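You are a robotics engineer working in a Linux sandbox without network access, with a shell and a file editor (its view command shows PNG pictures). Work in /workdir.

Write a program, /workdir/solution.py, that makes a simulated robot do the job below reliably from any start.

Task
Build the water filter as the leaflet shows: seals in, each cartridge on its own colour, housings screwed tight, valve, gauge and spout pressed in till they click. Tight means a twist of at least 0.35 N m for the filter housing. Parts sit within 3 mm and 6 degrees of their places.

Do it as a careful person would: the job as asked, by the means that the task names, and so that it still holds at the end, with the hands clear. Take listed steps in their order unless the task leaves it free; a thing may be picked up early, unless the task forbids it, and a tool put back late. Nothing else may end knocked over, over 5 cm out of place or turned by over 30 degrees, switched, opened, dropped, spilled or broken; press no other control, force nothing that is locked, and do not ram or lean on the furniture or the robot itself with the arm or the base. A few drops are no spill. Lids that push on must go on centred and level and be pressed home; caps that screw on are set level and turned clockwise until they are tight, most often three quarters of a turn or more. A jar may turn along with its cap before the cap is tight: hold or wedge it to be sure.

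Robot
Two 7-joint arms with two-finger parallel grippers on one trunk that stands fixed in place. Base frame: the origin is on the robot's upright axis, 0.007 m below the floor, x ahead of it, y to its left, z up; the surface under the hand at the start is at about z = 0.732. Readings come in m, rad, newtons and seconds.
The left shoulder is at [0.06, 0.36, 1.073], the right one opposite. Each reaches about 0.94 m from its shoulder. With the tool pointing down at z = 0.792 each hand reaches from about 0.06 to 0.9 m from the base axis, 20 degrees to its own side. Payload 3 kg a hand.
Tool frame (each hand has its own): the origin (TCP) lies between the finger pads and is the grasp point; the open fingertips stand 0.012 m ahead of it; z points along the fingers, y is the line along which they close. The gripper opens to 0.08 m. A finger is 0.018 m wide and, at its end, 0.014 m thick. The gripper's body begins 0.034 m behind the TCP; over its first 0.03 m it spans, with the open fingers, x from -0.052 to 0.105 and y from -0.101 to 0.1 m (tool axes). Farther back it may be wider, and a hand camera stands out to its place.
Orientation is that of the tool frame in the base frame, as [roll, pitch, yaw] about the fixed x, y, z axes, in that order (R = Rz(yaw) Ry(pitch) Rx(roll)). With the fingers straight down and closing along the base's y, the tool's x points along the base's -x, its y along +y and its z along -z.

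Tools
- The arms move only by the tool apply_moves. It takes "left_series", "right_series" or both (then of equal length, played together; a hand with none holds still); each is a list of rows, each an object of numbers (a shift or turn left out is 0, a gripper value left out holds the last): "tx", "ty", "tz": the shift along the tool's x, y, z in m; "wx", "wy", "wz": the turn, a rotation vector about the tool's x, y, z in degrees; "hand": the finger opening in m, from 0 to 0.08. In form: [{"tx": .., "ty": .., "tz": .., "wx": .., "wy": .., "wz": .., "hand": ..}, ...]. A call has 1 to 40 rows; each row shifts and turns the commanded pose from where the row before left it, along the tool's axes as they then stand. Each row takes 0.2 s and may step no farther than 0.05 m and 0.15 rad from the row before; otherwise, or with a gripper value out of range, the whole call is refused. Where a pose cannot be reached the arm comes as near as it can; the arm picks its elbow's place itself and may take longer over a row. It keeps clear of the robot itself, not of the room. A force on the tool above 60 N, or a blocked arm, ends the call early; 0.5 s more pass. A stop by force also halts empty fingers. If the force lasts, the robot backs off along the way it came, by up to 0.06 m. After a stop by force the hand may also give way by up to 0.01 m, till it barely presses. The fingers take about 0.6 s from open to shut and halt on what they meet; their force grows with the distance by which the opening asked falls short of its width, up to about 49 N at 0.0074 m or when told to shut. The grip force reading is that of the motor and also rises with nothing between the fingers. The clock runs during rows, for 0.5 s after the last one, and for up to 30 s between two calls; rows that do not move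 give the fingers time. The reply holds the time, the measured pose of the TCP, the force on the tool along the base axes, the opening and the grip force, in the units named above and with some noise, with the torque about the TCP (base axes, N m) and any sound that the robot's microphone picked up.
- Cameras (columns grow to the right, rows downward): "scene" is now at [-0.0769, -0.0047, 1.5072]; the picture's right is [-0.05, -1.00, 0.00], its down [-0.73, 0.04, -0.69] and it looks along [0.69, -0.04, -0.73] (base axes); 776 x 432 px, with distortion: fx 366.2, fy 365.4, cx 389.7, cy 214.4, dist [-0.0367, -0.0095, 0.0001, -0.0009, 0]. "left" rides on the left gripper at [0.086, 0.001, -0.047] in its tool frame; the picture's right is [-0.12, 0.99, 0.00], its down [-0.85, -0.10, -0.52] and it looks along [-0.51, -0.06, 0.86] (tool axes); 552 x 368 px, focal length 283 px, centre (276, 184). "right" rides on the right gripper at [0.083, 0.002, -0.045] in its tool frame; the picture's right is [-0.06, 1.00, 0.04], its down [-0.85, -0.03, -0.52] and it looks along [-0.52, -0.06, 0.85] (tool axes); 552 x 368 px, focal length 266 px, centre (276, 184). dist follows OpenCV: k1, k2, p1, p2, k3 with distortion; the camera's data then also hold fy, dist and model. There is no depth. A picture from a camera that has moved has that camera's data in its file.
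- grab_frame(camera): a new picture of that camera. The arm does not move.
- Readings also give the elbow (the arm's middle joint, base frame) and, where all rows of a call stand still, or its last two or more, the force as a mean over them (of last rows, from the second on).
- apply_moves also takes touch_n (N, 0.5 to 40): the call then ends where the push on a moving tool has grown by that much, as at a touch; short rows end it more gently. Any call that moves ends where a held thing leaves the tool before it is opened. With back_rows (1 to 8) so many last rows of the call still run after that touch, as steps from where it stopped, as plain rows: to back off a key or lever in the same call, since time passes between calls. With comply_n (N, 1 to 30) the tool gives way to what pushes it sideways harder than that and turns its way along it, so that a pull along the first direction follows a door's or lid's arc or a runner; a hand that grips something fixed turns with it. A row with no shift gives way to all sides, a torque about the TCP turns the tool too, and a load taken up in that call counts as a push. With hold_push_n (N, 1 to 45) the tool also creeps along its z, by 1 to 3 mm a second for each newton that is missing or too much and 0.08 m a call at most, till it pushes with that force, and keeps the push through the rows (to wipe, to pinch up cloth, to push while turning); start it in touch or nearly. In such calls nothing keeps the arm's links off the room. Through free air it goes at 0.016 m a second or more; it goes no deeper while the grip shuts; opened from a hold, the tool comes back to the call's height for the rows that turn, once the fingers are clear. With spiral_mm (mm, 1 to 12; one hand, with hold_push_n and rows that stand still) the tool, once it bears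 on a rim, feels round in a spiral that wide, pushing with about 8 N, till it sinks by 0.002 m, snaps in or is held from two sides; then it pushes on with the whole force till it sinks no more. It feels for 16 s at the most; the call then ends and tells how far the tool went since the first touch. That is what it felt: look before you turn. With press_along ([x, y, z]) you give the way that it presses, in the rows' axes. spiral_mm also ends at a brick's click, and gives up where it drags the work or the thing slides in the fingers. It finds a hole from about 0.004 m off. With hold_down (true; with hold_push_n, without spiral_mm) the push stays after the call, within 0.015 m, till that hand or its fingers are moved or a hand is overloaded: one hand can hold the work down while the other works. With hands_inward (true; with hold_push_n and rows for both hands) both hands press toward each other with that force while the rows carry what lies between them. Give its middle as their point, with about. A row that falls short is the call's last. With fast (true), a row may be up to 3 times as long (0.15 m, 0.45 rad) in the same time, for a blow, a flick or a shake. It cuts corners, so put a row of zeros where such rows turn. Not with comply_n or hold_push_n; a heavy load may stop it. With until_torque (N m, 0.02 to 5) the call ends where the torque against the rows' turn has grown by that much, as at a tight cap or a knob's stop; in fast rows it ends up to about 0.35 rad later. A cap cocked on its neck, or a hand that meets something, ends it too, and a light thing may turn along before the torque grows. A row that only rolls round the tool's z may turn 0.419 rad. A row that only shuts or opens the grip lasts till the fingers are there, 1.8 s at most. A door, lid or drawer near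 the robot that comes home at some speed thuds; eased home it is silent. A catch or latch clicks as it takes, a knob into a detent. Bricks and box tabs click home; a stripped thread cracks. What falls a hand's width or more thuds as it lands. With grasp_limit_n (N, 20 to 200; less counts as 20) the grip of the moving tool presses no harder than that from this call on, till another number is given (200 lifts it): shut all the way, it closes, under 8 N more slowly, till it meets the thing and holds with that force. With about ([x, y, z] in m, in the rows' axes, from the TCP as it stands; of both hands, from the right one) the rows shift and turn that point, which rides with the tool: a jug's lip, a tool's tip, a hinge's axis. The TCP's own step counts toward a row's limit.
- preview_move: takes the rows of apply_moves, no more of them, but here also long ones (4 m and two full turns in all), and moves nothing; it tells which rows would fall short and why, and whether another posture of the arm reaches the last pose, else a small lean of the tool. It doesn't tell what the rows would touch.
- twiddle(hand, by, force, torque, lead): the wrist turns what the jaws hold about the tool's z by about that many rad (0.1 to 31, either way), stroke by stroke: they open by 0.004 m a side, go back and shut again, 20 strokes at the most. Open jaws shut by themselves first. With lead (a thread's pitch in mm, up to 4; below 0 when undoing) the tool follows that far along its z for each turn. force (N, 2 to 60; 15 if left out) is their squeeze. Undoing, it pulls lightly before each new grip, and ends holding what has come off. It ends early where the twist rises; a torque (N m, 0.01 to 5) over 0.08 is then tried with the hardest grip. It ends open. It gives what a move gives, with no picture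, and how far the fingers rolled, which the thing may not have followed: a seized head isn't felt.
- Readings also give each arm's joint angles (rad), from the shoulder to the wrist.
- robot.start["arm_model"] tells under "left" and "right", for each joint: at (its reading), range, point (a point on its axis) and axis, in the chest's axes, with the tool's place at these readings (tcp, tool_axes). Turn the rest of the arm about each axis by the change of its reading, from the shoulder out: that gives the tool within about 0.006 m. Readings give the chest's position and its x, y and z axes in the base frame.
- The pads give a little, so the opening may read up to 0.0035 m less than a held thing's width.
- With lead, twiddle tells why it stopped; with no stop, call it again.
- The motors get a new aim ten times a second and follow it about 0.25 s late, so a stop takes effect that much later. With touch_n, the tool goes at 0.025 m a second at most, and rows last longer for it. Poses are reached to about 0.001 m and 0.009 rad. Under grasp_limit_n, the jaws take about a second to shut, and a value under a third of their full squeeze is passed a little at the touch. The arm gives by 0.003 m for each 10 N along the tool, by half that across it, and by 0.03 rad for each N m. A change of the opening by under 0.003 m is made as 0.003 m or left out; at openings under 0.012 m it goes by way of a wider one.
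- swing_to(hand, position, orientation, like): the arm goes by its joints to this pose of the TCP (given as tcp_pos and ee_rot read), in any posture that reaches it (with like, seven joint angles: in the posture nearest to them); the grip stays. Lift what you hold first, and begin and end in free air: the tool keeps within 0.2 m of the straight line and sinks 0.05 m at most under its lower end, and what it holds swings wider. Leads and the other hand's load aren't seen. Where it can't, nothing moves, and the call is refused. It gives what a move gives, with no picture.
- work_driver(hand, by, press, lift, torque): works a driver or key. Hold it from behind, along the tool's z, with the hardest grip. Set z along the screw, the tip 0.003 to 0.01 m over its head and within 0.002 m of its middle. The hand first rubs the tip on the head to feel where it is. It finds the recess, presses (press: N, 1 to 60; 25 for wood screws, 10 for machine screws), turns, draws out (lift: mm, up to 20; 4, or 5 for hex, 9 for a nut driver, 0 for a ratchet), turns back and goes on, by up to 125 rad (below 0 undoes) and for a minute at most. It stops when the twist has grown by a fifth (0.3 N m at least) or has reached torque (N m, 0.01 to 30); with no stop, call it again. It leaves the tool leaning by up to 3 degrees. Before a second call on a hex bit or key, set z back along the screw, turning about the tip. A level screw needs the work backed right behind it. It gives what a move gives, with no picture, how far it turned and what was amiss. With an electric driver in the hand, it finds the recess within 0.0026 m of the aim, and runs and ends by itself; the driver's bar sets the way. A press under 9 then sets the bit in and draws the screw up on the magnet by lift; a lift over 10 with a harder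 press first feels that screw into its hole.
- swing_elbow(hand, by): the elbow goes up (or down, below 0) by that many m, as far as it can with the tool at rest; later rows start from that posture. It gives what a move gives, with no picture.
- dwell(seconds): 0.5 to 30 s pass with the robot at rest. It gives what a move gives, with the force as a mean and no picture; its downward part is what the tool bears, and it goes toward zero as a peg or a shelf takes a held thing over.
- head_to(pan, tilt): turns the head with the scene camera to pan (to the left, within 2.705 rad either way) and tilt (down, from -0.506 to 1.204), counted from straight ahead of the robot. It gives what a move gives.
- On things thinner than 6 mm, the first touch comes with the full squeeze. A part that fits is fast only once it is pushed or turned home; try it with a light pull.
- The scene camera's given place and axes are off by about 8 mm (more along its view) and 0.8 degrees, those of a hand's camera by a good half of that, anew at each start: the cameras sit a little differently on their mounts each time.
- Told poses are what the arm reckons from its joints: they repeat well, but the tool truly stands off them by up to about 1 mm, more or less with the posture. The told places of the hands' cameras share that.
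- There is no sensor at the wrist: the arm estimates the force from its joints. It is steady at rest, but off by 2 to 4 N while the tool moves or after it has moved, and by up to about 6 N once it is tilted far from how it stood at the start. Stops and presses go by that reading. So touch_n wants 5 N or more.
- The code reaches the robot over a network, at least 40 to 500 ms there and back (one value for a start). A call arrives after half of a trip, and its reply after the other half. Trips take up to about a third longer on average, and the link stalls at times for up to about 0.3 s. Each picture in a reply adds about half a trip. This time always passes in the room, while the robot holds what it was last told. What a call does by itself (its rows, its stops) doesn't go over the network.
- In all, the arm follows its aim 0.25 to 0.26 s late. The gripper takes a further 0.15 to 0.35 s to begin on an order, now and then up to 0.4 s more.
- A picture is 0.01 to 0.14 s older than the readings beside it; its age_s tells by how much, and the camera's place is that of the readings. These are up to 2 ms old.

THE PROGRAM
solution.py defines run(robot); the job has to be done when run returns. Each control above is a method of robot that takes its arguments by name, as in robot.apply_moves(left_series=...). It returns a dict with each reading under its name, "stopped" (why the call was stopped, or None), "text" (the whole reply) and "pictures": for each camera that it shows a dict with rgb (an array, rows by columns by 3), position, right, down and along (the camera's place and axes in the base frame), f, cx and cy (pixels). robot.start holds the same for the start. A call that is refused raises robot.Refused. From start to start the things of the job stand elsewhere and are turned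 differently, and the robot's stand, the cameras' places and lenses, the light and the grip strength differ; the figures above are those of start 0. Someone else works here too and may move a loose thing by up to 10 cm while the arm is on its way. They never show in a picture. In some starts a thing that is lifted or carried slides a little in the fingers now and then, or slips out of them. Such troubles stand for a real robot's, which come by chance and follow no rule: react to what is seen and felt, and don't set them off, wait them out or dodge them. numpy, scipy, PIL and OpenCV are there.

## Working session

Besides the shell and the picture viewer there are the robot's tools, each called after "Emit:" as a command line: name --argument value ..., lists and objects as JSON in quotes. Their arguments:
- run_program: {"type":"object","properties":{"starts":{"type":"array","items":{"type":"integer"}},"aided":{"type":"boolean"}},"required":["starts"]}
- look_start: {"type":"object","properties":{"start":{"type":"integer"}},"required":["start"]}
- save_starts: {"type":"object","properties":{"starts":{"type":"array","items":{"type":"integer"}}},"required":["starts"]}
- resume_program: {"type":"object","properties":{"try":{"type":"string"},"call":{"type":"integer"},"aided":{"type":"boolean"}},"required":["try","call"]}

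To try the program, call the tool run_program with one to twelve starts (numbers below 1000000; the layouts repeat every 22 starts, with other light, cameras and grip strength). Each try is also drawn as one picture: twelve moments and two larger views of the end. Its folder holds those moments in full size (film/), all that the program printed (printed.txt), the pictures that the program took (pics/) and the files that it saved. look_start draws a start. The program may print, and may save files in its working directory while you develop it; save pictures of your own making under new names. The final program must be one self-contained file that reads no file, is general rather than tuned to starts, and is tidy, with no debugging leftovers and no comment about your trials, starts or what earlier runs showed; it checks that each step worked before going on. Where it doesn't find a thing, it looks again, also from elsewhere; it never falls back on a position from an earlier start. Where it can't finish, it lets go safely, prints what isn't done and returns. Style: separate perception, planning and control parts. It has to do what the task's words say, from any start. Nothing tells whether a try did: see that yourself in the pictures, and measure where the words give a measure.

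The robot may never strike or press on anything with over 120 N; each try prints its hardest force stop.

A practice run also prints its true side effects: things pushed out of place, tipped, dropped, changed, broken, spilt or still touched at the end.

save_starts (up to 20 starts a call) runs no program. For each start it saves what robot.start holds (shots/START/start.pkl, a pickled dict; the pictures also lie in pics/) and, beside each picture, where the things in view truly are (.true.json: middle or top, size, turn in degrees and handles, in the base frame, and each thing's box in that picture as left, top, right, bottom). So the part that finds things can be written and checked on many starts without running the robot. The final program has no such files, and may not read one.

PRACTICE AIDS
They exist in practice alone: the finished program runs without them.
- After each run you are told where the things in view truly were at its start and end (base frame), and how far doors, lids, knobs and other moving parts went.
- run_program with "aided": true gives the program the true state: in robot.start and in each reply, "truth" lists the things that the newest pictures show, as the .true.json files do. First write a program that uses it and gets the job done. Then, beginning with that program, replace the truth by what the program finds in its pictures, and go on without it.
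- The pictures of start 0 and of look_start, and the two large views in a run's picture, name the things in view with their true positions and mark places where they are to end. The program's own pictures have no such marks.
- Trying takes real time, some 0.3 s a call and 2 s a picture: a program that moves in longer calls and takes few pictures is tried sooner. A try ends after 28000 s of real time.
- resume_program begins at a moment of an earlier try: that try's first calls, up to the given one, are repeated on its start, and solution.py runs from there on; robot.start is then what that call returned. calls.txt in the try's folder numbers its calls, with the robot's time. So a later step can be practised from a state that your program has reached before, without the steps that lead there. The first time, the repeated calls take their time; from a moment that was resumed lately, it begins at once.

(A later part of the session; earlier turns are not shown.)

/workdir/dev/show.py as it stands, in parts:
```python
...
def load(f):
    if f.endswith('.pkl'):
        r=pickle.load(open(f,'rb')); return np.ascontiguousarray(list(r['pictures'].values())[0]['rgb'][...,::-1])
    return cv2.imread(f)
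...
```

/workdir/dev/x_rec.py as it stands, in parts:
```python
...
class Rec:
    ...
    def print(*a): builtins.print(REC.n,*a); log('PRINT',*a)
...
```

View /workdir/dev/a.png

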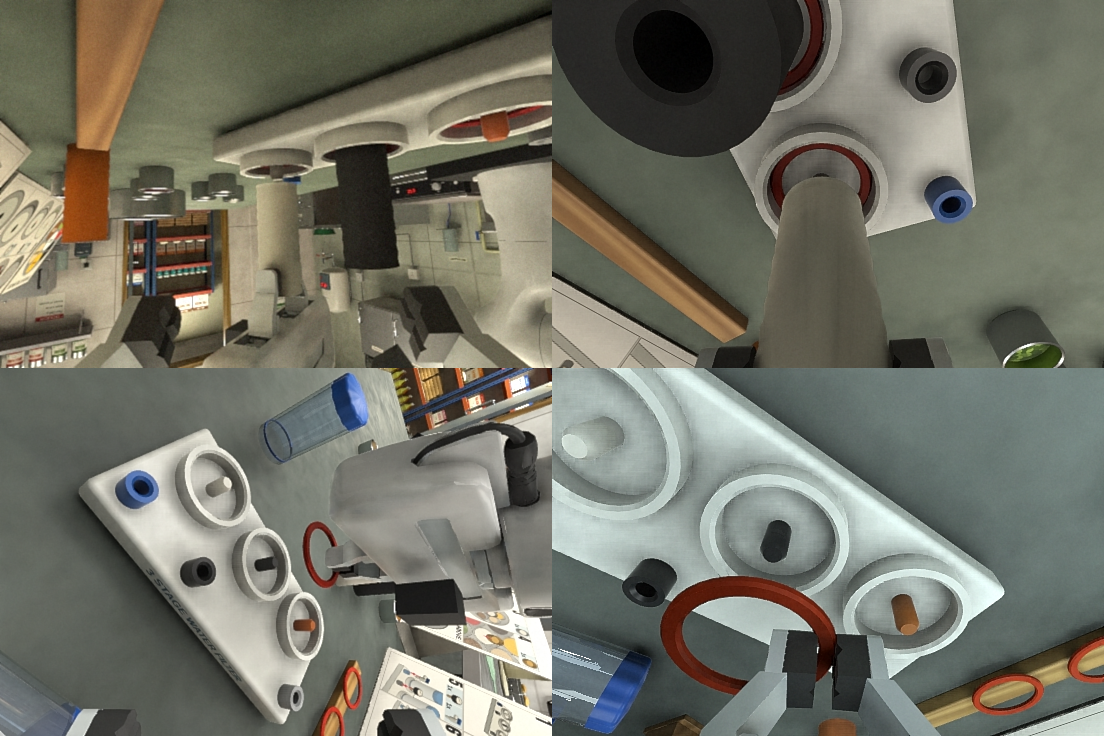

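```bash
cd /workdir && cat dev/pp.py dev/x_rec.py; ls -la runs/033_start26 runs/033_start26/pics | head -40
```

```text
"""pp.py RUN scale ncols call... : montage of a run's own pictures"""
import sys,glob,cv2,pickle,numpy as np
R=[]
with open(glob.glob(f'/workdir/runs/{sys.argv[1]}*/rec.pkl')[0],'rb') as f:
    while True:
        try: R.append(pickle.load(f))
        except EOFError: break
sc=float(sys.argv[2]); nc=int(sys.argv[3]); L=[]
for n in sys.argv[4:]:
    im=cv2.resize(cv2.imdecode(list(R[int(n)][2]['pictures'].values())[0]['rgb'],1)[...,::-1].copy(),None,fx=sc,fy=sc,interpolation=cv2.INTER_CUBIC); cv2.putText(im,n,(4,18),0,.6,(0,255,255),2); L.append(im)
while len(L)%nc: L.append(L[0]*0)
cv2.imwrite('/workdir/dev/a.png',np.vstack([np.hstack(L[i:i+nc]) for i in range(0,len(L),nc)]))
# ---- development only: records every call and prints what perception found
import pickle,time,traceback,os
np.set_printoptions(precision=2,suppress=True,linewidth=200)
LOG=[]
def log(*a):
    s=' '.join(str(x) for x in a); LOG.append(s); _logf.write(s+'\n'); _logf.flush()
def brief(name,kw,r):
    if name=='grab_frame': return 'pic '+kw['camera']
    h=kw.get('hand') or ('left' if 'left_series' in kw else 'right'); rows=kw.get(h+'_series',[])
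    what='swing' if name=='swing_to' else 'grip %.0f'%(rows[0]['hand']*1e3) if len(rows)==1 and list(rows[0])==['hand'] else 'rows%d'%len(rows) if rows else name
    opt={k:v for k,v in kw.items() if k in('touch_n','until_torque','hold_push_n','spiral_mm')}
    extra=[l for l in r['text'].split('\n') if not l.startswith(('t:','left_','right_','chest','head pan')) and 'joints allow' not in l and 'stops so far' not in l]
    extra=[l.replace('the force on the tool','F').replace('The commanded pose now lies on','CMD')[:170] for l in extra]
    return f"{h[0]} {what} {opt or ''} t{r['t']:.0f} p{np.array(r[h+'_tcp_pos'])*1e3} F{np.array(r[h+'_contact_force'])} T{np.array(r[h+'_ft_torque'])} w{r[h+'_width']*1e3:.1f} {extra or ''}"+(f" q{np.array(r[h+'_joint angles'])}" if name=='swing_to' else '')
class Rec:
    def __init__(s,robot): s.r=robot; s.start=robot.start; s.Refused=robot.Refused; s.n=0; s.truth=[]; s.f=None if 'Replay' in globals() else open('rec.pkl','wb'); s.save(('start',{},robot.start))
    def save(s,x):
        if s.f:
            n,k,r=x
            if isinstance(r,dict) and r.get('pictures'): r=dict(r,pictures={c:dict(p,rgb=cv2.imencode('.png',p['rgb'],[cv2.IMWRITE_PNG_COMPRESSION,1])[1]) for c,p in r['pictures'].items()})
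            pickle.dump((n,k,r),s.f); s.f.flush()
    def __getattr__(s,name):
        def f(**kw):
            s.n+=1
            try: r=getattr(s.r,name)(**kw)
            except s.Refused as e: s.save((name,kw,str(e))); log(s.n,'REFUSED',name,e); raise
            s.save((name,kw,r)); log(s.n,brief(name,kw,r))
            if name=='grab_frame': s.truth=r.get('truth',[])
            return r
        return f
def rel(f): return '%s r%s'%(place(f)*1e3,rotvec(f[:3,:3])/DEG)
def tr(thing):
    c=apply(thing.pose,np.mean([[sg*max(sg*s.frame[i,3]+s.extent(s.frame[i,:3]) for s in thing.kind.solids) for i in range(3)] for sg in (-1,1)],0)-(thing.kind is BASE)*1.5*MM*EZ); ts=[t for t in REC.truth if thing.kind.name.split()[-1] in t['name'] and 'centre' in t]
    if not ts: return ''
    t=min(ts,key=lambda t:norm(t['centre']-c)); return 'TE %s yaw %s tilt %s'%((t['centre']-c)*1e3,t.get('yaw'),t.get('tilt'))
def hook(cls,name,after=None,before=None):
    f=getattr(cls,name)
    def g(s,*a,**k):
        b=before(s,*a,**k) if before else None
        r=None
        try: r=f(s,*a,**k); return r
        finally:
            if after:
                try: after(s,b,r,*a,**k)
                except Exception: log('hook',traceback.format_exc())
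    setattr(cls,name,g)
exec(open('/workdir/dev/hooks.py').read())
_run=run
def run(robot):
    global REC,_logf,print
    _logf=open('log.txt' if 'Replay' not in globals() else '/tmp/replay.txt','w'); REC=Rec(robot); t0=time.time(); c0=time.process_time()
    import builtins
    def print(*a): builtins.print(REC.n,*a); log('PRINT',*a)
    try: _run(REC)
    except Exception: print(traceback.format_exc()[-900:])
    print('real %.0f cpu %.0f'%(time.time()-t0,time.process_time()-c0))
runs/033_start26:
total 46276
drwxr-xr-x  4 agent agent     4096 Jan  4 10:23 .
drwxr-xr-x 58 agent agent     4096 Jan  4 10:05 ..
-rw-r--r--  1 agent agent     9076 Jan  1  1970 calls.txt
drwxr-xr-x  2 agent agent     4096 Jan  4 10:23 film
-rw-r--r--  1 agent agent  1610566 Jan  1  1970 film.png
-rw-r--r--  1 agent agent    49614 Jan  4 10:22 log.txt
drwxr-xr-x  2 agent agent    12288 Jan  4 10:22 pics
-rw-r--r--  1 agent agent      894 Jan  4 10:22 printed.txt
-rw-r--r--  1 agent agent 45541613 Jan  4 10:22 rec.pkl
-rw-r--r--  1 agent agent   124220 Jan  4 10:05 solution.py

runs/033_start26/pics:
total 42640
drwxr-xr-x 2 agent agent  12288 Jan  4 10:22 .
drwxr-xr-x 4 agent agent   4096 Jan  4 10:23 ..
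-rw-r--r-- 1 agent agent    197 Jan  1  1970 000_left.json
-rw-r--r-- 1 agent agent 265786 Jan  1  1970 000_left.png
-rw-r--r-- 1 agent agent    200 Jan  1  1970 000_right.json
-rw-r--r-- 1 agent agent 262944 Jan  1  1970 000_right.png
-rw-r--r-- 1 agent agent    275 Jan  1  1970 000_scene.json
-rw-r--r-- 1 agent agent 430562 Jan  1  1970 000_scene.png
-rw-r--r-- 1 agent agent    191 Jan  1  1970 007_left.json
-rw-r--r-- 1 agent agent 209617 Jan  1  1970 007_left.png
-rw-r--r-- 1 agent agent    199 Jan  1  1970 009_left.json
-rw-r--r-- 1 agent agent 221501 Jan  1  1970 009_left.png
-rw-r--r-- 1 agent agent    196 Jan  1  1970 012_left.json
-rw-r--r-- 1 agent agent 257332 Jan  1  1970 012_left.png
-rw-r--r-- 1 agent agent    193 Jan  1  1970 015_left.json
-rw-r--r-- 1 agent agent 270060 Jan  1  1970 015_left.png
-rw-r--r-- 1 agent agent    194 Jan  1  1970 019_left.json
-rw-r--r-- 1 agent agent 219620 Jan  1  1970 019_left.png
-rw-r--r-- 1 agent agent    200 Jan  1  1970 023_right.json
-rw-r--r-- 1 agent agent 256509 Jan  1  1970 023_right.png
-rw-r--r-- 1 agent agent    201 Jan  1  1970 026_right.json
-rw-r--r-- 1 agent agent 267245 Jan  1  1970 026_right.png
-rw-r--r-- 1 agent agent    194 Jan  1  1970 028_right.json
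-rw-r--r-- 1 agent agent 278697 Jan  1  1970 028_right.png
-rw-r--r-- 1 agent agent    194 Jan  1  1970 030_right.json
```

```bash
cd /workdir && python - <<'E'
import pickle
R=[]
with open('runs/033_start26/rec.pkl','rb') as f:
    while True:
        try: R.append(pickle.load(f))
        except EOFError: break
print(len(R),[i for i,r in enumerate(R) if r[0]=='grab_frame'][:40])
E
grep -n "pic " runs/033_start26/log.txt | head -30 | tr '\n' ';'; head -12 runs/033_start26/calls.txt; cat dev/lg.py
```

```text
416 [6, 8, 10, 13, 16, 19, 21, 23, 25, 28, 30, 32, 34, 39, 41, 43, 56, 63, 64, 66, 67, 69, 70, 76, 82, 84, 89, 94, 96, 99, 101, 103, 106, 110, 112, 114, 116, 118, 121, 123]
6:6 pic left;8:8 pic left;10:10 pic left;13:13 pic left;16:16 pic left;19:19 pic right;21:21 pic right;23:23 pic right;25:25 pic right;28:28 pic right;52:30 pic right;54:32 pic right;56:34 pic right;61:39 pic left;63:41 pic left;65:43 pic left;100:56 pic right;108:63 pic left;109:64 pic right;113:66 pic left;114:67 pic right;118:69 pic left;119:70 pic right;128:76 pic right;135:82 pic right;137:84 pic right;146:89 pic right;153:94 pic right;155:96 pic right;158:99 pic right;1 1.3 s apply_moves
2 2.2 s apply_moves
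3 3.9 s swing_to
4 5.5 s swing_to
5 6.9 s swing_to
6 7.0 s grab_frame
7 9.3 s swing_to
8 9.3 s grab_frame
9 11.8 s swing_to
10 11.9 s grab_frame
11 13.9 s swing_to
12 15.7 s swing_to
"""lg.py RUN from to [width] [regex]: compact log between call numbers"""
import sys,glob,re
a,b=int(sys.argv[2]),int(sys.argv[3]); W=int(sys.argv[4]) if len(sys.argv)>4 else 170; rx=sys.argv[5] if len(sys.argv)>5 else '.'; n=0
for l in open(glob.glob(f'/workdir/runs/{sys.argv[1]}*/log.txt')[0] if sys.argv[1]!='r' else '/tmp/replay.txt'):
    m=re.match(r'(\d+) ',l)
    if m: n=int(m[1])
    if a<=n<=b and re.search(rx,l):
        l=re.sub(r'(?<=[pFr ])\[([-\d. e+]*)\]',lambda m:'['+' '.join('%.1f'%float(x) if abs(float(x))>=1 else ('%.2f'%float(x)).replace('0.','.') for x in m[1].split())+']',l)
        l=re.sub(r' +',' ',l).replace("{'touch_n': ",'{').replace(' t%s'%'',' t').strip()
        l=re.sub(r' t\d+ ',' ',l)
        print(((str(n)+' ') if not m else '')+l[:W])
```

```bash
cd /workdir && python dev/pp.py 033_start26 0.9 2 89 132 249 291
```

```text
(no output)
```

View /workdir/dev/a.png

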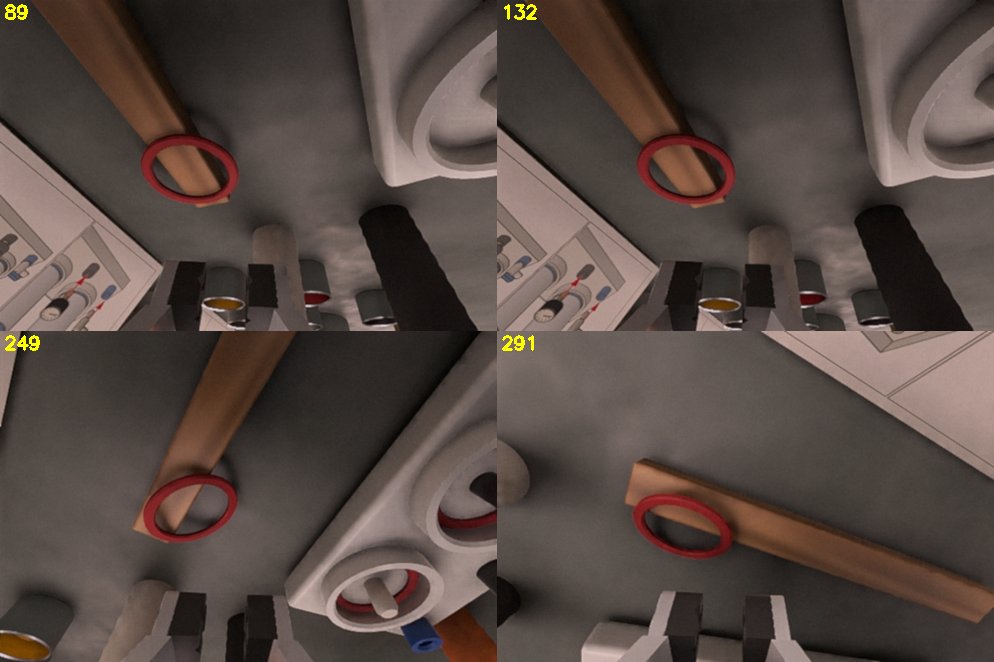

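```bash
cd /workdir && cat src/g_views.py
```

```text
# ======================================================================================
# Perception
# ======================================================================================

OPPONENT = np.array([[0.2, 0.2, 0.2], [0.9, -0.9, 0], [-0.45, -0.45, 0.9]], np.float32)


def ramp(values, low, high):
    return np.clip((values - low) / (high - low), 0, 1)


def sample(image, pixels):
    """An image's values at pixel positions; zero outside it."""
    pixels = pixels.astype(np.float32)
    return cv2.remap(image, pixels[..., 0], pixels[..., 1], cv2.INTER_LINEAR)


def backdrop(light, plain):
    """The table's brightness across a picture, followed smoothly from its usual value over the plain pixels."""
    values, level = light[::6, ::6], 0.0
    for tolerance, blur in ((0.4, 40), (0.25, 20), (0.15, 10)):
        weight = (plain[::6, ::6] * np.exp(-((values - level) / tolerance) ** 2)).astype(np.float32)
        level = level + ndimage.gaussian_filter(weight * (values - level), blur) / (ndimage.gaussian_filter(weight, blur) + 0.04)
    return cv2.resize(level, light.shape[::-1])


def camera_pose(picture):
    return pose_from_axes(picture["position"], [picture["right"], picture["down"], picture["along"]])


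@dataclass(eq=False)
class Camera:
    """A hand's camera: its told pose on the tool, its true pose in the told one, and the table's colour as it sees it."""
    mount: np.ndarray
    pose: np.ndarray = field(default_factory=lambda: np.eye(4))
    grey: np.ndarray = None


class View:
    """A picture with its camera's geometry and the parts of it that the robot covers."""

    def __init__(self, picture, camera, balls):
        self.picture, self.camera, self.balls = picture, camera, balls
        self.rgb, self.told = picture["rgb"], camera_pose(picture)
        self.focal, self.centre = picture["f"], np.array([picture["cx"], picture["cy"]]) - 0.5
        self.lens = np.array([[self.focal, 0, self.centre[0]], [0, self.focal, self.centre[1]], [0, 0, 1]])

    @property
    def pose(self):
        return self.told @ self.camera.pose

    def project(self, points):
        """Pixel positions and depths."""
        local = apply(inverse(self.pose), points)
        depth = np.maximum(local[..., 2], 1e-4)
        return self.focal * local[..., :2] / depth[..., None] + self.centre, depth

    @cached_property
    def cover(self):
        """The depth at which the robot blocks each pixel."""
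        cover = np.full(self.rgb.shape[:2], 9.0, np.float32)
        pixels, depths = self.project(self.balls[:, :3])
        for index in np.argsort(-depths):
            if depths[index] > max(1.3 * self.balls[index, 3], 0.03):
                slant = np.hypot(1, norm(pixels[index] - self.centre) / self.focal)
                radius = self.focal * (self.balls[index, 3] + 3 * MM) / depths[index] * min(slant, 1.4)
                cv2.circle(cover, tuple(int(value) for value in pixels[index]), int(radius), float(depths[index]), -1)
        cover[:3], cover[-3:], cover[:, :3], cover[:, -3:] = 0, 0, 0, 0
        return cover

    def shows(self, points):
        """Tells for each point whether it lies in the picture, with nothing of the robot before it."""
        pixels, depth = self.project(points)
        column, line = np.moveaxis(np.clip(pixels.round(), 0, np.array(self.cover.shape[::-1]) - 1).astype(int), -1, 0)
        return self.cover[line, column] > depth

    @cached_property
    def balanced(self):
        """The picture scaled so that the table is about 1 in each channel."""
        return cv2.GaussianBlur((self.rgb / self.camera.grey).astype(np.float32), (0, 0), 0.7)

    @cached_property
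    def tone(self):
        return self.balanced @ OPPONENT.T

    @cached_property
    def colours(self):
        """For each colour, how much each pixel looks like it."""
        red, green, blue = np.moveaxis(np.log(self.balanced + 0.08), -1, 0)
        warm, cool, light = red - green, blue - green, np.log(self.balanced.mean(-1) + 0.02)
        chroma = np.hypot(warm, cool)
        reddish = ramp(np.minimum(warm, warm + cool), 0.2, 0.55)
        rough = cv2.morphologyEx(light, cv2.MORPH_GRADIENT, np.ones((3, 3)))
        light = light - backdrop(light, (chroma < 0.08) & (rough < 0.12))
        white = ramp(chroma, 0.3, 0.15) * ramp(light, 0.03, 0.55)
        return {"table": ramp(chroma, 0.16, 0.08) * ramp(np.abs(light + 0.1), 0.5, 0.35) * ramp(rough, 0.25, 0.15),
                "white": white,
                "paper": cv2.morphologyEx(white, cv2.MORPH_CLOSE, np.ones((15, 15))),
                "black": ramp(chroma, 0.4, 0.2) * ramp(light, -0.08, -0.7),
                "blue": ramp(cool - warm, 0.25, 0.7),
                "clear": ramp(cool - warm, 0.03, 0.13),
                "red": reddish,
                "orange": ramp(warm - cool, 0.6, 1.0) * ramp(warm, 0.28, 0.4) * (1 - reddish),
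                "wood": ramp(np.minimum(warm, -cool), 0.05, 0.16) * ramp(warm - cool, 1.1, 0.8),
                "brass": ramp(-cool, 0.1, 0.35) * ramp(warm, 0, 0.1),
                "metal": ramp(chroma, 0.3, 0.15) * ramp(rough, 0.15, 0.5)}

    def flattened(self, image, grid, height):
        """An image of this view laid onto a level grid."""
        local = inverse(self.pose)[:3] @ np.array([[0, grid.step, grid.low[0]], [grid.step, 0, grid.low[1]], [0, 0, height], [0, 0, 1]])
        flat = cv2.warpPerspective(image, self.lens @ local, grid.shape[::-1], flags=cv2.INTER_LINEAR | cv2.WARP_INVERSE_MAP)
        lines, columns = np.ogrid[:grid.shape[0], :grid.shape[1]]
        flat[local[2, 0] * columns + local[2, 1] * lines + local[2, 2] < 0.02] = 0
        return flat

    def rays(self, columns, lines):
        """The rays through pixels, each as long as it takes to reach a depth of one."""
        local = np.stack([columns - self.centre[0], lines - self.centre[1], np.full(lines.shape, self.focal)], -1)
        return local.reshape(-1, 3) @ self.pose[:3, :3].T / self.focal

    def depths(self, things, stride=4):
        """The depth up to which each pixel may show something new: none before a thing that is white itself."""
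        lines, columns = np.mgrid[:self.rgb.shape[0]:stride, :self.rgb.shape[1]:stride] + (stride - 1) / 2
        depth, colours = cast(things, place(self.pose), self.rays(columns, lines))
        depth = (np.minimum(depth, 9) * (TONES[colours].min(1) < 1.5)).reshape(lines.shape).astype(np.float32)
        return np.minimum(cv2.resize(depth, self.cover.shape[::-1], interpolation=cv2.INTER_NEAREST), self.cover)

    def pixels_of(self, thing, others):
        """Evenly spread pixels at which the thing should show: their lines and columns, and the colours due there."""
        corners = self.project(apply(thing.pose, thing.kind.corners))[0]
        low, high = np.clip([corners.min(0), corners.max(0)], 0, self.cover.shape[::-1]).astype(int)
        stride = max(1, int(np.sqrt(np.prod(high - low) / 900)))
        lines, columns = np.mgrid[low[1]:high[1]:stride, low[0]:high[0]:stride].reshape(2, -1)
        eye, rays = place(self.pose), self.rays(columns, lines)
        depth, colours = cast([thing], eye, rays)
        shown = np.nonzero(depth < self.cover[lines, columns])[0]
        shown = shown[depth[shown] <= cast(others, eye, rays[shown])[0]]
        return lines[shown], columns[shown], colours[shown], stride ** 2


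@dataclass
class Outline:
    """Points on a thing's visible edges, with their tangents, the colours on both sides and the edges' own colours."""
    points: np.ndarray
    tangents: np.ndarray
    sides: np.ndarray
    colours: np.ndarray

    def __getitem__(self, chosen):
        return Outline(self.points[chosen], self.tangents[chosen], self.sides[chosen], self.colours[chosen])


def outline(thing, eye, step, others=()):
    pieces = [solid.contour(apply(inverse(thing.pose), eye), step) for solid in thing.kind.solids]
    points, tangents = map(np.vstack, zip(*pieces))
    points, tangents = apply(thing.pose, points), tangents @ thing.pose[:3, :3].T
    colours = np.repeat([COLOURS.index(solid.colour) for solid in thing.kind.solids], [len(piece[0]) for piece in pieces])
    rays = points - eye
    across = 0.35 * MM * unit(np.cross(tangents, rays))
    depth, sides = cast({thing, *others}, eye, np.vstack([rays + across, rays - across]))
    visible = depth.reshape(2, -1).max(0) > 1 - 1.2 * MM / norm(rays)
    return Outline(points, tangents, sides.reshape(2, -1).T, colours)[visible]


@dataclass
class Match:
    """An outline's points with the edges that a view shows near them."""
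    view: View
    thing: Thing
    points: np.ndarray
    edges: np.ndarray
    normals: np.ndarray
    lengths: np.ndarray
    strengths: np.ndarray
    colours: np.ndarray

    def errors(self):
        """By how many pixels each point misses its edge, and how that changes when the point moves."""
        pixels, depth = self.view.project(apply(self.thing.pose, self.points))
        outward = ((pixels - self.view.centre) * self.normals).sum(1)
        slopes = np.column_stack([self.view.focal * self.normals, -outward]) / depth[:, None]
        return ((pixels - self.edges) * self.normals).sum(1), slopes @ self.view.pose[:3, :3].T


def match(thing, view, reach, others):
    """Looks across a thing's outline, as far as the reach, for the edges that suit it best; None if it does not show."""
    eye = place(view.pose)
    scale = view.focal / norm(thing.middle - eye)
    if not view.shows(apply(thing.pose, thing.kind.balls[:, :3])).any():
        return None
    step = max(3.5 / scale, thing.kind.reach / 30)
    line = outline(thing, eye, step, others)
    line = line[view.shows(line.points)]
    if len(line.points) < 6:
        return None
    pixels, _ = view.project(line.points)
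    along = view.project(line.points + step * line.tangents)[0] - pixels
    lengths, along = norm(along), unit(along)
    normals = along[:, ::-1] * (1, -1)
    window = np.clip(reach * scale, 1.5, 30)
    offsets = np.arange(-np.ceil(2 * window) - 2, np.ceil(2 * window) + 3) / 2
    strip = pixels[:, None] + offsets[:, None] * normals[:, None]
    profile = sum(sample(view.tone, strip + side * along[:, None]) for side in (-1, 0, 1)) / 3
    change = profile[:, 2:] - profile[:, :-2]
    size = norm(change)
    expected = (TONES[line.sides[:, 0]] - TONES[line.sides[:, 1]]) @ OPPONENT.T
    suits = np.einsum("nsc,nc->ns", unit(change), unit(expected))
    suits = np.where(norm(expected)[:, None] > 0.1, 0.15 + 0.85 * ramp(suits, 0.0, 0.8), 0.8)
    strength = (np.tanh(size / (profile[:, 1:-1, 0] + 0.25) / 0.09) * suits)[:, 1:-1]
    peaks = (size[:, 1:-1] >= size[:, 2:]) & (size[:, 1:-1] >= size[:, :-2])
    best = (peaks * strength * np.exp(-(offsets[2:-2] / window) ** 2)).argmax(1)
    rows = np.arange(len(best))
    before, at, after = (size[rows, best + shift] for shift in range(3))
    offset = offsets[best + 2] + 0.5 * np.clip(0.5 * (before - after) / np.minimum(before - 2 * at + after, -1e-9), -1, 1)
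    return Match(view, thing, apply(inverse(thing.pose), line.points), pixels + offset[:, None] * normals, normals, lengths,
                 (peaks * strength)[rows, best], line.colours)


class Unknown:
    """A thing or a camera whose pose is in doubt: by so much along and about the given axes."""

    def __init__(self, owner, shifts, turns, frame=None):
        self.owner, self.first, self.change = owner, owner.pose, np.zeros(6)
        self.doubt = np.concatenate([np.broadcast_to(shifts, 3) * MM, np.broadcast_to(turns, 3) * DEG])
        self.frame = frame if frame is not None else np.eye(4) if isinstance(owner, Camera) else pose(owner.middle)

    def slopes(self, found, slopes):
        """How a match's errors change with this pose."""
        if self.owner is found.thing:
            frame, sign = self.frame @ pose(self.change[:3]), 1
        else:
            frame, sign = found.view.told, -(self.owner is found.view.camera)
        levers = apply(found.thing.pose, found.points) - place(frame)
        return sign * np.hstack([slopes @ frame[:3, :3], np.cross(levers, slopes) @ frame[:3, :3]])

    def move(self, step):
        self.change += step
        self.owner.pose = self.frame @ pose(self.change[:3], rotation(self.change[3:])) @ inverse(self.frame) @ self.first


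def on_table(thing, shift=8.0, turn=10.0, height=0.7, tilt=0.1):
    return Unknown(thing, (shift, shift, height), (tilt, tilt, turn))


def fit(unknowns, views, others, reach=6 * MM):
    """Moves things and cameras till the things' outlines lie on the edges in the views."""
    things = [unknown.owner for unknown in unknowns if isinstance(unknown.owner, Thing)]
    stiffness = np.concatenate([unknown.doubt for unknown in unknowns]) ** -2
    for window in np.geomspace(reach, 1.0 * MM, 3 + int(2 * np.log(reach / MM))):
        matches = list(filter(None, (match(thing, view, window, [*things, *others]) for thing in things for view in views)))
        if not matches:
            return
        errors, slopes, weights, widths = [], [], [], []
        for found in matches:
            error, slope = found.errors()
            errors.append(error)
            slopes.append(np.hstack([unknown.slopes(found, slope) for unknown in unknowns]))
            weights.append(found.strengths * found.lengths / (4 + found.lengths.sum() / 120))
            widths.append(np.full(len(error), 0.4 + 0.3 * window * found.view.focal / norm(found.thing.middle - place(found.view.pose))))
        errors, slopes, weights, widths = map(np.concatenate, (errors, slopes, weights, widths))
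        change, step = np.concatenate([unknown.change for unknown in unknowns]), np.zeros(len(stiffness))
        for softness in (3, 2, 1.5, 1, 1, 1):
            weighted = slopes.T * (weights / (1 + ((errors + slopes @ step) / (softness * widths)) ** 2) ** 2)
            step = -np.linalg.solve(weighted @ slopes + np.diag(stiffness), weighted @ errors + stiffness * change)
        for unknown, part in zip(unknowns, step.reshape(-1, 6)):
            unknown.move(part)


def fit_resting(thing, views, others, reach=6 * MM, **doubt):
    """Fits a thing that rests at a known height; that may give a little in the fit, for the cameras' own errors."""
    height = thing.middle[2]
    fit([on_table(thing, **{"tilt": thing.kind.wobble, **doubt})], views, others, reach)
    thing.pose = raised(thing.pose, height - thing.middle[2])


def support(thing, views, others):
    """The share of a thing's outline, colour by colour, that lies on edges in the views; less if little of it shows."""
    shown, met, extent = np.zeros(len(COLOURS)), np.zeros(len(COLOURS)), 0.0
    for found in filter(None, (match(thing, view, 1.5 * MM, others) for view in views)):
        scale = found.view.focal / norm(thing.middle - place(found.view.pose))
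        close = np.exp(-0.5 * (found.errors()[0] / (0.6 + 0.2 * thing.kind.grain * scale)) ** 2)
        np.add.at(shown, found.colours, found.lengths)
        np.add.at(met, found.colours, found.lengths * found.strengths * close)
        extent += found.lengths.sum() / scale
    weights = np.sqrt(shown)
    return (weights * met / (shown + 3)).sum() / (weights.sum() + 1e-9) * np.tanh(extent / (3 * thing.kind.reach))


def likeness(thing, views, others):
    """How well the views show, colour by colour, the thing's colours where they are due."""
    shown, met = np.zeros((2, len(COLOURS)))
    for view in views:
        lines, columns, colours, area = view.pixels_of(thing, others)
        for colour in set(colours):
            values = view.colours[COLOURS[colour]][lines, columns][colours == colour]
            shown[colour] += area * len(values)
            met[colour] += area * ramp(values, 0, 0.5).sum()
    weights = shown ** 0.3
    return np.exp((weights * np.log((met + 2) / (shown + 4) + 0.05)).sum() / (weights.sum() + 1e-9)) - 0.05


def credit(thing, views, others):
    """How far the views bear out that the thing is there: about 0.1 where it isn't and 0.6 where it is."""
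    return support(thing, views, others) * likeness(thing, views, others)


def dial_turn(gauge, views):
    """By how much a gauge's needle and scale are turned from where its pose has them; None if they do not show clearly."""
    angles, scores = wrap(circle(360)), np.zeros(360)
    shifts = Grid(mm(-1.5, -1.5), mm(1.6, 1.6), 0.3 * MM).points(0).reshape(-1, 1, 1, 3)
    marks = apply(gauge.pose, apply(turned(EZ, angles), DIAL_MARKS) + shifts)
    for view in views:
        if view.shows(marks[0, ::30]).all() and angle_between(place(view.pose) - gauge.middle, gauge.pose[:3, 2]) < 55 * DEG:
            green = sample(view.balanced[..., 1], view.project(marks)[0].reshape(len(shifts), -1, 2))
            green = green.reshape(marks.shape[:-1]).mean(-1).min(0)
            scores += 1 - green / np.median(green)
    best = scores.argmax()
    rival = scores[np.abs(wrap(angles - angles[best])) > 15 * DEG].max()
    return angles[best] if scores[best] > 1.15 * rival + 0.01 else None


def table_colour(views, height):
    points = Grid((0.42, -0.4), (0.85, 0.35), 0.01).points(height).reshape(-1, 3)
    return np.median(np.vstack([view.rgb[tuple(view.project(points[view.shows(points)])[0].astype(int).T[::-1])] for view in views]), 0)
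```

```bash
cd /workdir && cat src/m_planning.py src/n_moves.py
```

```text
# ======================================================================================
# Planning
# ======================================================================================

FAR = 0.05
FINGERS = 2 * len(FINGER_BALLS)
APPROACH = 0.06
LIFT = 0.07


class Failure(Exception):
    """A step could not be planned or did not work."""


@dataclass
class Limb:
    """One arm as it stands: its joints, its tool's pose, its opening and what it holds."""
    arm: Arm
    joints: np.ndarray
    tool: np.ndarray
    opening: float
    load: Thing = None
    grasp: Grasp = None

    def put(self, tool):
        self.tool = tool
        if self.load:
            self.load.pose = tool @ inverse(self.grasp.frame)

    def carried_balls(self):
        """Balls of the hand and its load, in the tool's frame."""
        balls = hand_balls(self.opening)
        return balls if self.load is None else np.vstack([balls, carried(inverse(self.grasp.frame), self.load.kind.balls)])

    def balls(self, joints=None):
        tool, links = self.arm.shape(self.joints if joints is None else joints)
        return np.concatenate([carried(tool, self.carried_balls()), links], -2)


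@dataclass
class Stop:
    """A short straight path of the tool, with a posture for each of its poses."""
    hand: str
    tools: np.ndarray
    joints: np.ndarray
    cost: float


def crowding(room, least, ample):
    """The cost of having little room; infinite below the least."""
    return np.where(room < least, np.inf, 2.5 * np.clip((ample - room) / (ample - least), 0, 1) ** 2)


class Planner:
    """Finds postures and ways for the arms among the things of a world."""

    def __init__(self, world, limbs):
        self.world, self.limbs, self.random = world, limbs, np.random.default_rng(0)

    def rooms(self, balls, skip=(), table=True):
        """The free room round each ball, as far as it matters."""
        flat = balls.reshape(-1, 4)
        room = np.minimum(self.world.ground_distance(flat[:, :3], table) - flat[:, 3] + 1.5 * MM, FAR)
        loads = [limb.load for limb in self.limbs.values()]
        for thing in self.world.things:
            if thing not in skip and thing not in loads:
                near = np.nonzero(norm(flat[:, :3] - thing.middle) - flat[:, 3] < thing.kind.reach + FAR)[0]
                if len(near):
                    distance = thing.kind.distance(apply(inverse(thing.pose), flat[near, :3]))
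                    room[near] = np.minimum(room[near], distance - flat[near, 3])
        return room.reshape(balls.shape[:-1])

    def hand_cost(self, tools, openings, skip=(), touched=(), floor=0.0):
        """How tight it is for the hand along paths of poses (paths by poses); the fingers may meet what is touched."""
        balls = hand_balls(np.broadcast_to(openings, tools.shape[:-2]))
        balls = np.concatenate([apply(tools, balls[..., :3]), balls[..., 3:]], -1)
        fingers = self.rooms(balls[..., :FINGERS, :], (*skip, *touched), table=False).min((-1, -2))
        fingers[(balls[..., 2] - balls[..., 3]).min((-1, -2)) < floor] = 0
        palm = self.rooms(balls[..., FINGERS:, :], skip).min((-1, -2))
        return 0.6 * crowding(fingers, 2.2 * MM, 7 * MM) + crowding(palm, 4 * MM, 18 * MM)

    def arm_room(self, hand, joints):
        """The room that the links have from the things, and the hand from the robot's own body."""
        tool, links = self.limbs[hand].arm.shape(joints)
        front = carried(tool, np.vstack([CAMERA_BALLS, PALM_BALLS[:22:3]]))
        own = np.minimum(ball_gap(front, links[..., :-3, :]), ball_gap(np.concatenate([front, links[..., 6:, :]], -2), TRUNK_BALLS))
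        return np.minimum(self.rooms(links).min(-1), own + 0.01)

    def stops(self, hand, paths, costs, avoid=None, haste=0.1):
        """The best postures along each path of poses (paths by poses), and the costs with theirs added."""
        limb = self.limbs[hand]
        joints = np.full(paths.shape[:2] + (7,), np.nan)
        costs, live = np.array(costs, float), np.nonzero(np.isfinite(costs))[0]
        if not len(live):
            return joints, costs
        options = limb.arm.solve(paths[live].reshape(-1, 4, 4)).reshape(len(live), paths.shape[1], -1, 7)
        strain = limb.arm.strain(options).max(1) + haste * np.nan_to_num(limb.arm.travel(options[:, 0], limb.joints))
        strain[~(np.abs(np.diff(options, axis=1)).max((1, 3), initial=0) < 0.9)] = np.inf
        extra = np.full(len(live), np.inf)
        for _ in range(3):
            best = strain.argmin(1)
            rows = np.nonzero(strain[np.arange(len(live)), best] < extra)[0]
            if not len(rows):
                break
            chosen = options[rows, :, best[rows]]
            room = self.arm_room(hand, chosen).min(-1)
            if avoid is not None:
                room = np.minimum(room, ball_gap(limb.balls(chosen), avoid).min(-1) - 0.01)
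            total = strain[rows, best[rows]] + crowding(room, 0.004, 0.04)
            better = total < extra[rows]
            extra[rows[better]], joints[live[rows[better]]] = total[better], chosen[better]
            strain[rows] = np.where(limb.arm.travel(options[rows, 0], chosen[:, None, 0]) < 0.15, np.inf, strain[rows])
        costs[live] += extra
        return joints, costs

    def best_stop(self, hand, paths, costs, **options):
        joints, costs = self.stops(hand, paths, costs, **options)
        best = costs.argmin()
        return Stop(hand, paths[best], joints[best], costs[best]) if np.isfinite(costs[best]) else None

    # ---- ways between postures

    def posture_room(self, hand, joints):
        limb = self.limbs[hand]
        balls = limb.balls(joints)
        room = np.minimum(self.rooms(balls).min(-1), self.arm_room(hand, joints) + 0.015)
        return np.minimum(room, ball_gap(balls, self.limbs[other(hand)].balls()) - 0.01)

    def route(self, hand, goal):
        """Postures that lead to the goal, joined by straight lines in the joints' space; None if there is no way."""
        arm, start = self.limbs[hand].arm, self.limbs[hand].joints
        ends = np.array([start, goal])
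        end_rooms = self.posture_room(hand, ends)

        def free(joints):
            allowed = end_rooms - 0.003 + 0.1 * arm.travel(joints[:, None], ends)
            return self.posture_room(hand, joints) >= np.minimum(allowed.min(1), 0.03)

        def clear(a, b):
            shares = np.linspace(0, 1, int(arm.travel(a, b) / 0.012) + 3)[1:-1, None]
            return all(free(a + part * (b - a)).all() for part in (shares[2::5], shares) if len(part))

        if clear(start, goal):
            return [goal]
        for count in (30, 120):
            nodes = self.via_postures(arm, start, goal, count)
            nodes = np.vstack([ends, nodes[free(nodes)]])
            way = lazy_path(arm.travel(nodes[:, None], nodes) + 0.15, lambda i, j: clear(nodes[i], nodes[j]))
            if way:
                return list(nodes[way[1:]])
        return None

    def via_postures(self, arm, start, goal, count):
        """Postures worth passing through: raised ones near the straight way, and scattered ones."""
        line = start + np.linspace(0, 1, 5)[:, None] * (goal - start)
        raised = np.vstack([line - lift * np.eye(7)[1] for lift in (0.12, 0.3, 0.55)])
        tools = arm.tool(np.array([start, goal]))
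        away = [np.array([shifted(tool, height * EZ) for height in (0.05, 0.12, 0.22)] + [backed(tool, 0.08)]) for tool in tools]
        options = [arm.solve(poses) for poses in away]
        near = [option[np.nan_to_num(arm.travel(option, end), nan=9).argmin()] for group, end in zip(options, (start, goal))
                for option in group]
        loose = raised[self.random.integers(len(raised), size=count)]
        loose = loose + self.random.normal(size=(count, 7)) * (0.3, 0.2, 0.25, 0.3, 0.5, 0.4, 0.6)
        nodes = np.vstack([raised, near, loose])
        return nodes[np.isfinite(arm.strain(nodes))]

    def rest_posture(self, hand):
        """The arm drawn aside, out of the other's way and out of the head camera's view."""
        side = 1 if hand == "left" else -1
        tools = np.array([[pose((x, side * 0.5, self.world.table + 0.44)) @ turned(EZ, yaw) @ DOWN]
                          for x in (0.3, 0.36) for yaw in (-1.2, 0, 1.2)])
        return self.best_stop(hand, tools, np.repeat([0.0, 0.3], 3), haste=0.5).joints[0]

    # ---- places to look from

    def viewpoint(self, hand, points, mount, distance=0.22, elevation=55 * DEG, unlike=(), unrolled=(), work=()):
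        """A posture from which the hand's camera sees the points.

        The view is unlike the given directions, and the picture's right is unlike the unrolled ones.
        It leaves the other arm room for the postures of its work.
        """
        limb, target = self.limbs[hand], np.mean(points, axis=0)
        sides = np.array([np.cos(up) * heading(azimuth) + np.sin(up) * EZ
                          for up in np.array([8, 22, 38, 54, 70]) * DEG for azimuth in circle(16)] + [EZ])
        ranges = distance * np.array([1, 1.25, 1.6, 2.1])
        sides, ranges = np.tile(sides, (len(ranges), 1)), np.repeat(ranges, len(sides))
        eyes = target + ranges[:, None] * sides
        worker = replace(self.limbs[other(hand)], load=None)
        busy = np.vstack(worker.balls(np.vstack([worker.joints, *work])))
        seen = np.mean([self.world.visible(np.tile(point, (len(eyes), 1)), eyes, busy, slack=0.025) for point in points], axis=0)
        costs = 2.5 * np.log(ranges / distance) + 1.2 * (np.arcsin(sides[:, 2]) - elevation) ** 2 + 6 * (1 - seen)
        for side in unlike:
            costs += 2.5 * (sides @ unit(side)) ** 4
        rolls = turned(EZ, circle(8))
        for batch in np.array_split(np.argsort(costs), 5):
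            tools = (pose(eyes[batch], axes_along(-sides[batch]))[:, None] @ rolls @ inverse(mount)).reshape(-1, 1, 4, 4)
            balls = carried(tools[:, 0], limb.carried_balls())
            room = np.minimum(self.rooms(balls).min(-1), ball_gap(balls, busy) - 0.02)
            total = np.repeat(costs[batch], len(rolls)) + crowding(room, 0.018, 0.045)
            for right in unrolled:
                total += 2.5 * np.maximum(tools[:, 0, :3, 1] @ right, 0) ** 2
            stop = self.best_stop(hand, tools, total, avoid=busy, haste=0.8)
            if stop:
                return stop
        return None


def lazy_path(lengths, clear):
    """The shortest path from node 0 to node 1, asking as few edges as needed whether they are clear."""
    queue, done = [(lengths[0, 1], 0.0, [0])], set()
    for _ in range(400):
        while queue and queue[0][2][-1] in done:
            heapq.heappop(queue)
        if not queue:
            break
        _, length, way = heapq.heappop(queue)
        if len(way) > 1 and not clear(*way[-2:]):
            continue
        if way[-1] == 1:
            return way
        done.add(way[-1])
        for node in set(range(len(lengths))) - done:
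            total = length + lengths[way[-1], node]
            heapq.heappush(queue, (total + lengths[node, 1] * (node != 1), total, way + [node]))
    return None


DETOUR = 3.0
FINGERTIPS = Grasp(pose(12.1 * MM * EZ) @ DOWN, 15 * MM, 22 * MM)


@dataclass
class Hold:
    """A way to take or leave a thing: the tool's poses and postures when drawn back, at the thing, and after the move."""
    hand: str
    grasp: Grasp
    tools: np.ndarray
    joints: np.ndarray
    cost: float

    @property
    def frame(self):
        return self.tools[1] @ inverse(self.grasp.frame)


class Station:
    """What it costs to take or leave a thing, by hand, by pose of the thing and by grasp."""

    def __init__(self, planner, thing, frames, grasps, rise=LIFT, extra=0.0, leaving=False, touched=()):
        tools = frames[:, None] @ np.array([grasp.frame for grasp in grasps])
        paths = np.stack([backed(tools, APPROACH), backed(tools, APPROACH / 2), tools,
                          shifted(tools, rise / 2 * EZ), shifted(tools, rise * EZ)], 2).reshape(-1, 5, 4, 4)
        costs = (np.broadcast_to(extra, (2, *tools.shape[:2])) + [grasp.cost for grasp in grasps]).reshape(2, -1)
        costs[:, paths[:, 2, 2, 2] > 0.3] = np.inf
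        openings = np.tile([grasp.release if leaving else grasp.opening for grasp in grasps], len(frames))
        live = np.isfinite(costs).any(0)
        costs[:, live] += planner.hand_cost(paths[live], openings[live, None], (thing,), touched, thing.kind.lowest(frames[0]))
        joints, costs = zip(*(planner.stops(hand, paths[:, ::2], cost) for hand, cost in zip(HANDS, costs)))
        self.grasps, self.paths = grasps, paths[:, ::2].reshape(*tools.shape[:2], 3, 4, 4)
        self.joints, self.costs = np.reshape(joints, (2, *tools.shape[:2], 3, 7)), np.reshape(costs, (2, *tools.shape[:2]))

    def best(self, extra=0.0):
        """The cheapest hold, given further costs by hand, pose and grasp; None if there is none."""
        total = self.costs + extra
        hand, frame, grasp = index = np.unravel_index(total.argmin(), total.shape)
        if np.isfinite(total[index]):
            return Hold(HANDS[hand], self.grasps[grasp], self.paths[frame, grasp], self.joints[index], total[index])
        return None

    @property
    def least(self):
        return self.costs.min(1, keepdims=True)


def only(hand):
    return np.where(np.array(HANDS) == hand, 0, np.inf)[:, None, None]


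class Tactician:
    """Chooses hands, grasps and places for moving things."""

    def __init__(self, planner):
        self.planner, self.world = planner, planner.world

    def standing_cost(self, thing, frames, least, ample, skip=()):
        """How tight it is for the thing itself at each pose."""
        balls = carried(frames, thing.kind.balls)
        return crowding(self.planner.rooms(balls, (thing, *skip), table=False).min(-1), least, ample)

    def taking(self, thing):
        return Station(self.planner, thing, thing.kind.spins(thing.pose), thing.kind.grasps,
                       touched=self.world.all_of(REST, BASE) if thing.kind is SEAL else ())

    def seating(self, thing, seat, grasps):
        """Setting a part loosely into its seat. A fitting may go in at any turn, since it can be turned there."""
        base = self.world.base
        spins = wrap(circle(24))
        frames = seat.frame(base, seat.loose) @ turned(EZ, spins)
        extra = np.zeros(len(spins))
        if not thing.kind.round:
            extra = (spins != 0) * 2.0 + 0.5 * np.abs(spins) + self.standing_cost(thing, frames, 4 * MM, 10 * MM, (base,))
        return Station(self.planner, thing, frames, grasps, seat.clear - seat.loose, extra[:, None], leaving=True,
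                       touched=(base,) if thing.kind is SEAL else ())

    def spots(self, thing, count=400):
        """Resting poses on free parts of the table, with their costs."""
        kind, random = thing.kind, np.random.default_rng(0)
        rests = np.array([rest for rest in kind.rests[:2] if kind.lowest(rest) < 2 * MM])
        x, y, yaw = random.uniform((0.4, -0.5, -np.pi), (0.8, 0.5, np.pi), (6 * count, 3)).T
        frames = flat_pose(x, y, self.world.table, yaw) @ rests[random.integers(len(rests), size=len(x))]
        costs = self.standing_cost(thing, frames, 0.02, FAR) + np.where(self.world.on_table(place(frames)), 0, np.inf)
        best = np.argsort(costs, kind="stable")[:count]
        return frames[best], costs[best]

    def probe(self):
        """A way to set the fingertips on a free part of the table, near the base."""
        patch = Thing(SEAL, np.eye(4))
        frames, costs = self.spots(patch)
        costs = costs + 5 * norm(place(frames) - place(self.world.base.pose))
        return Station(self.planner, patch, frames, [FINGERTIPS], extra=costs[:, None]).best()

    def detour(self, thing, grasps, before, after):
        """The best way to set a thing down so as to take it anew; None if there is none.

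        Before and after are costs by hand and grasp: of the given grasps so far, and of the kind's grasps from then on.
        """
        spots, costs = self.spots(thing)
        frames = thing.kind.spins(spots[:, None], 4)
        spins = frames.shape[1]
        leaving = Station(self.planner, thing, np.vstack(frames), grasps, extra=costs.repeat(spins)[:, None] + before, leaving=True)
        chosen = np.argsort(leaving.costs.min((0, 2)).reshape(-1, spins).min(1))[:100]
        again = Station(self.planner, thing, np.vstack(frames[chosen]), thing.kind.grasps, extra=after + DETOUR)
        onward = np.full(len(spots), np.inf)
        onward[chosen] = again.costs.min((0, 2)).reshape(-1, spins).min(1)
        return leaving.best(onward.repeat(spins)[:, None])

    def pick(self, thing, seat, reluctance):
        """The hold in which to take a part that is bound for a seat, and the one to set it down in if that is better by far enough."""
        grasps = thing.kind.grasps
        taking, seating = self.taking(thing), self.seating(thing, seat, grasps)
        direct = (taking.least + seating.least).min() - reluctance
        if taking.costs.min() + seating.costs.min() + 2 * DETOUR < direct:
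            easiest = np.argsort(taking.costs.min((0, 1)))[:6]
            leaving = self.detour(thing, [grasps[index] for index in easiest], taking.least[..., easiest], seating.least)
            if leaving and leaving.cost < direct:
                return taking.best(only(leaving.hand) + [0 if grasp is leaving.grasp else np.inf for grasp in grasps]), leaving
        return taking.best(seating.least), None

    def along(self, thing, ways, grasps, extra=0.0, moving=()):
        """The best hold that takes a thing along one of the ways (ways by poses), with others moving along."""
        tools = (ways[:, None] @ np.array([grasp.frame for grasp in grasps])[:, None]).reshape(-1, *ways.shape[1:])
        paths = np.concatenate([backed(tools[:, :1], APPROACH), tools, backed(tools[:, -1:], APPROACH)], 1)
        openings = np.tile([grasp.release for grasp in grasps], len(ways))[:, None]
        costs = (np.broadcast_to(extra, len(ways))[:, None] + [grasp.cost for grasp in grasps]).ravel()
        costs += np.maximum(self.planner.hand_cost(paths[:, :2], openings, (thing,)),
                            self.planner.hand_cost(paths[:, 2:], openings, (thing, *moving)))
        joints, costs = map(np.array, zip(*(self.planner.stops(hand, paths, costs, haste=0.3) for hand in HANDS)))
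        hand, best = np.unravel_index(costs.argmin(), costs.shape)
        return Hold(HANDS[hand], grasps[best % len(grasps)], paths[best], joints[hand, best], costs[hand, best])

    def stroke(self, thing, turn, grasps):
        """A hold that turns an upright thing about its axis by as much of the given angle as can be; and that angle."""
        starts, found = thing.kind.spins(thing.pose, 24), []
        for share in (1, 0.75, 0.55, 0.4, 0.28, 0.18):
            loss = 2.5 * np.log(1 / share) + (share < 1)
            if all(hold.cost > loss + 0.5 for hold, _ in found):
                angles = np.linspace(0, share * turn, int(abs(share * turn) / 0.4) + 2)
                found.append((self.along(thing, starts[:, None] @ turned(EZ, angles), grasps, loss), angles[-1]))
        hold, angle = min(found, key=lambda option: option[0].cost)
        if hold.cost == np.inf:
            raise Failure(f"no hand can turn the {thing.kind.name}")
        return hold, angle

    def stretch(self, frames, wrists):
        """For each pose of the base, how far from a shoulder a wrist has to go to reach one point of each group."""
        shoulders = [limb.arm.shoulder for limb in self.planner.limbs.values()]
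        return np.max([np.min([norm(apply(frames, points) - shoulder).min(-1) for shoulder in shoulders], 0) for points in wrists], 0)

    def drag(self, handle, wrists, easy, most):
        """A hold on the handle that draws the base nearer, if the work on it needs more than the most stretch; else None."""
        base, random, count = self.world.base, self.planner.random, 2500
        if self.stretch(base.pose, wrists) < most:
            return None
        shifts, yaws = random.laplace(0, 0.07, (count, 3)) * (1, 1, 0), wrap(random.laplace(0, 0.5, count))
        shares = np.linspace(0, 1, 7)
        ways = shifted(base.pose @ turned(EZ, yaws[:, None] * shares), shifts[:, None] * shares[:, None])
        before, after = self.stretch(ways[:, ::6], wrists).T
        costs = np.where(after < before - 0.015, 120 * np.maximum(after - easy, 0) + 5 * norm(shifts) + 0.7 * np.abs(yaws), np.inf)
        costs += np.where(self.world.on_table(place(ways[:, -1])), 0, np.inf)
        ways, costs = ways[costs < np.inf], costs[costs < np.inf]
        costs += self.standing_cost(base, ways[:, 2:], 6 * MM, 30 * MM, self.world.mounted).mean(1)
        best = np.argsort(costs)[:5]
        ways = handle.kind.spins((ways[best] @ inverse(base.pose) @ handle.pose)[:, :, None], 24).swapaxes(1, 2)
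        hold = self.along(handle, np.vstack(ways), [grasp for grasp in handle.kind.grasps if grasp.tilt < 40 * DEG],
                          costs[best].repeat(ways.shape[1]), (base, *self.world.mounted))
        return hold if hold.cost < np.inf else None


def wrist_points(spot, tilt=0.0, *sides):
    """Where the wrist is when the hand works at a spot of the base, tilted towards each of the sides; in degrees."""
    return spot + 0.05 * EZ + 0.207 * (np.cos(tilt * DEG) * EZ + np.sin(tilt * DEG) * heading(np.array(sides or [0]) * DEG))


SOCKET_WRISTS = [wrist_points(spot) for spot in SOCKETS.values()]
PORT_WRISTS = [wrist_points(PORTS["valve"], 60, 180, 225, 270), wrist_points(PORTS["valve"], 25, 250), wrist_points(PORTS["gauge"], 30, 270)]
```

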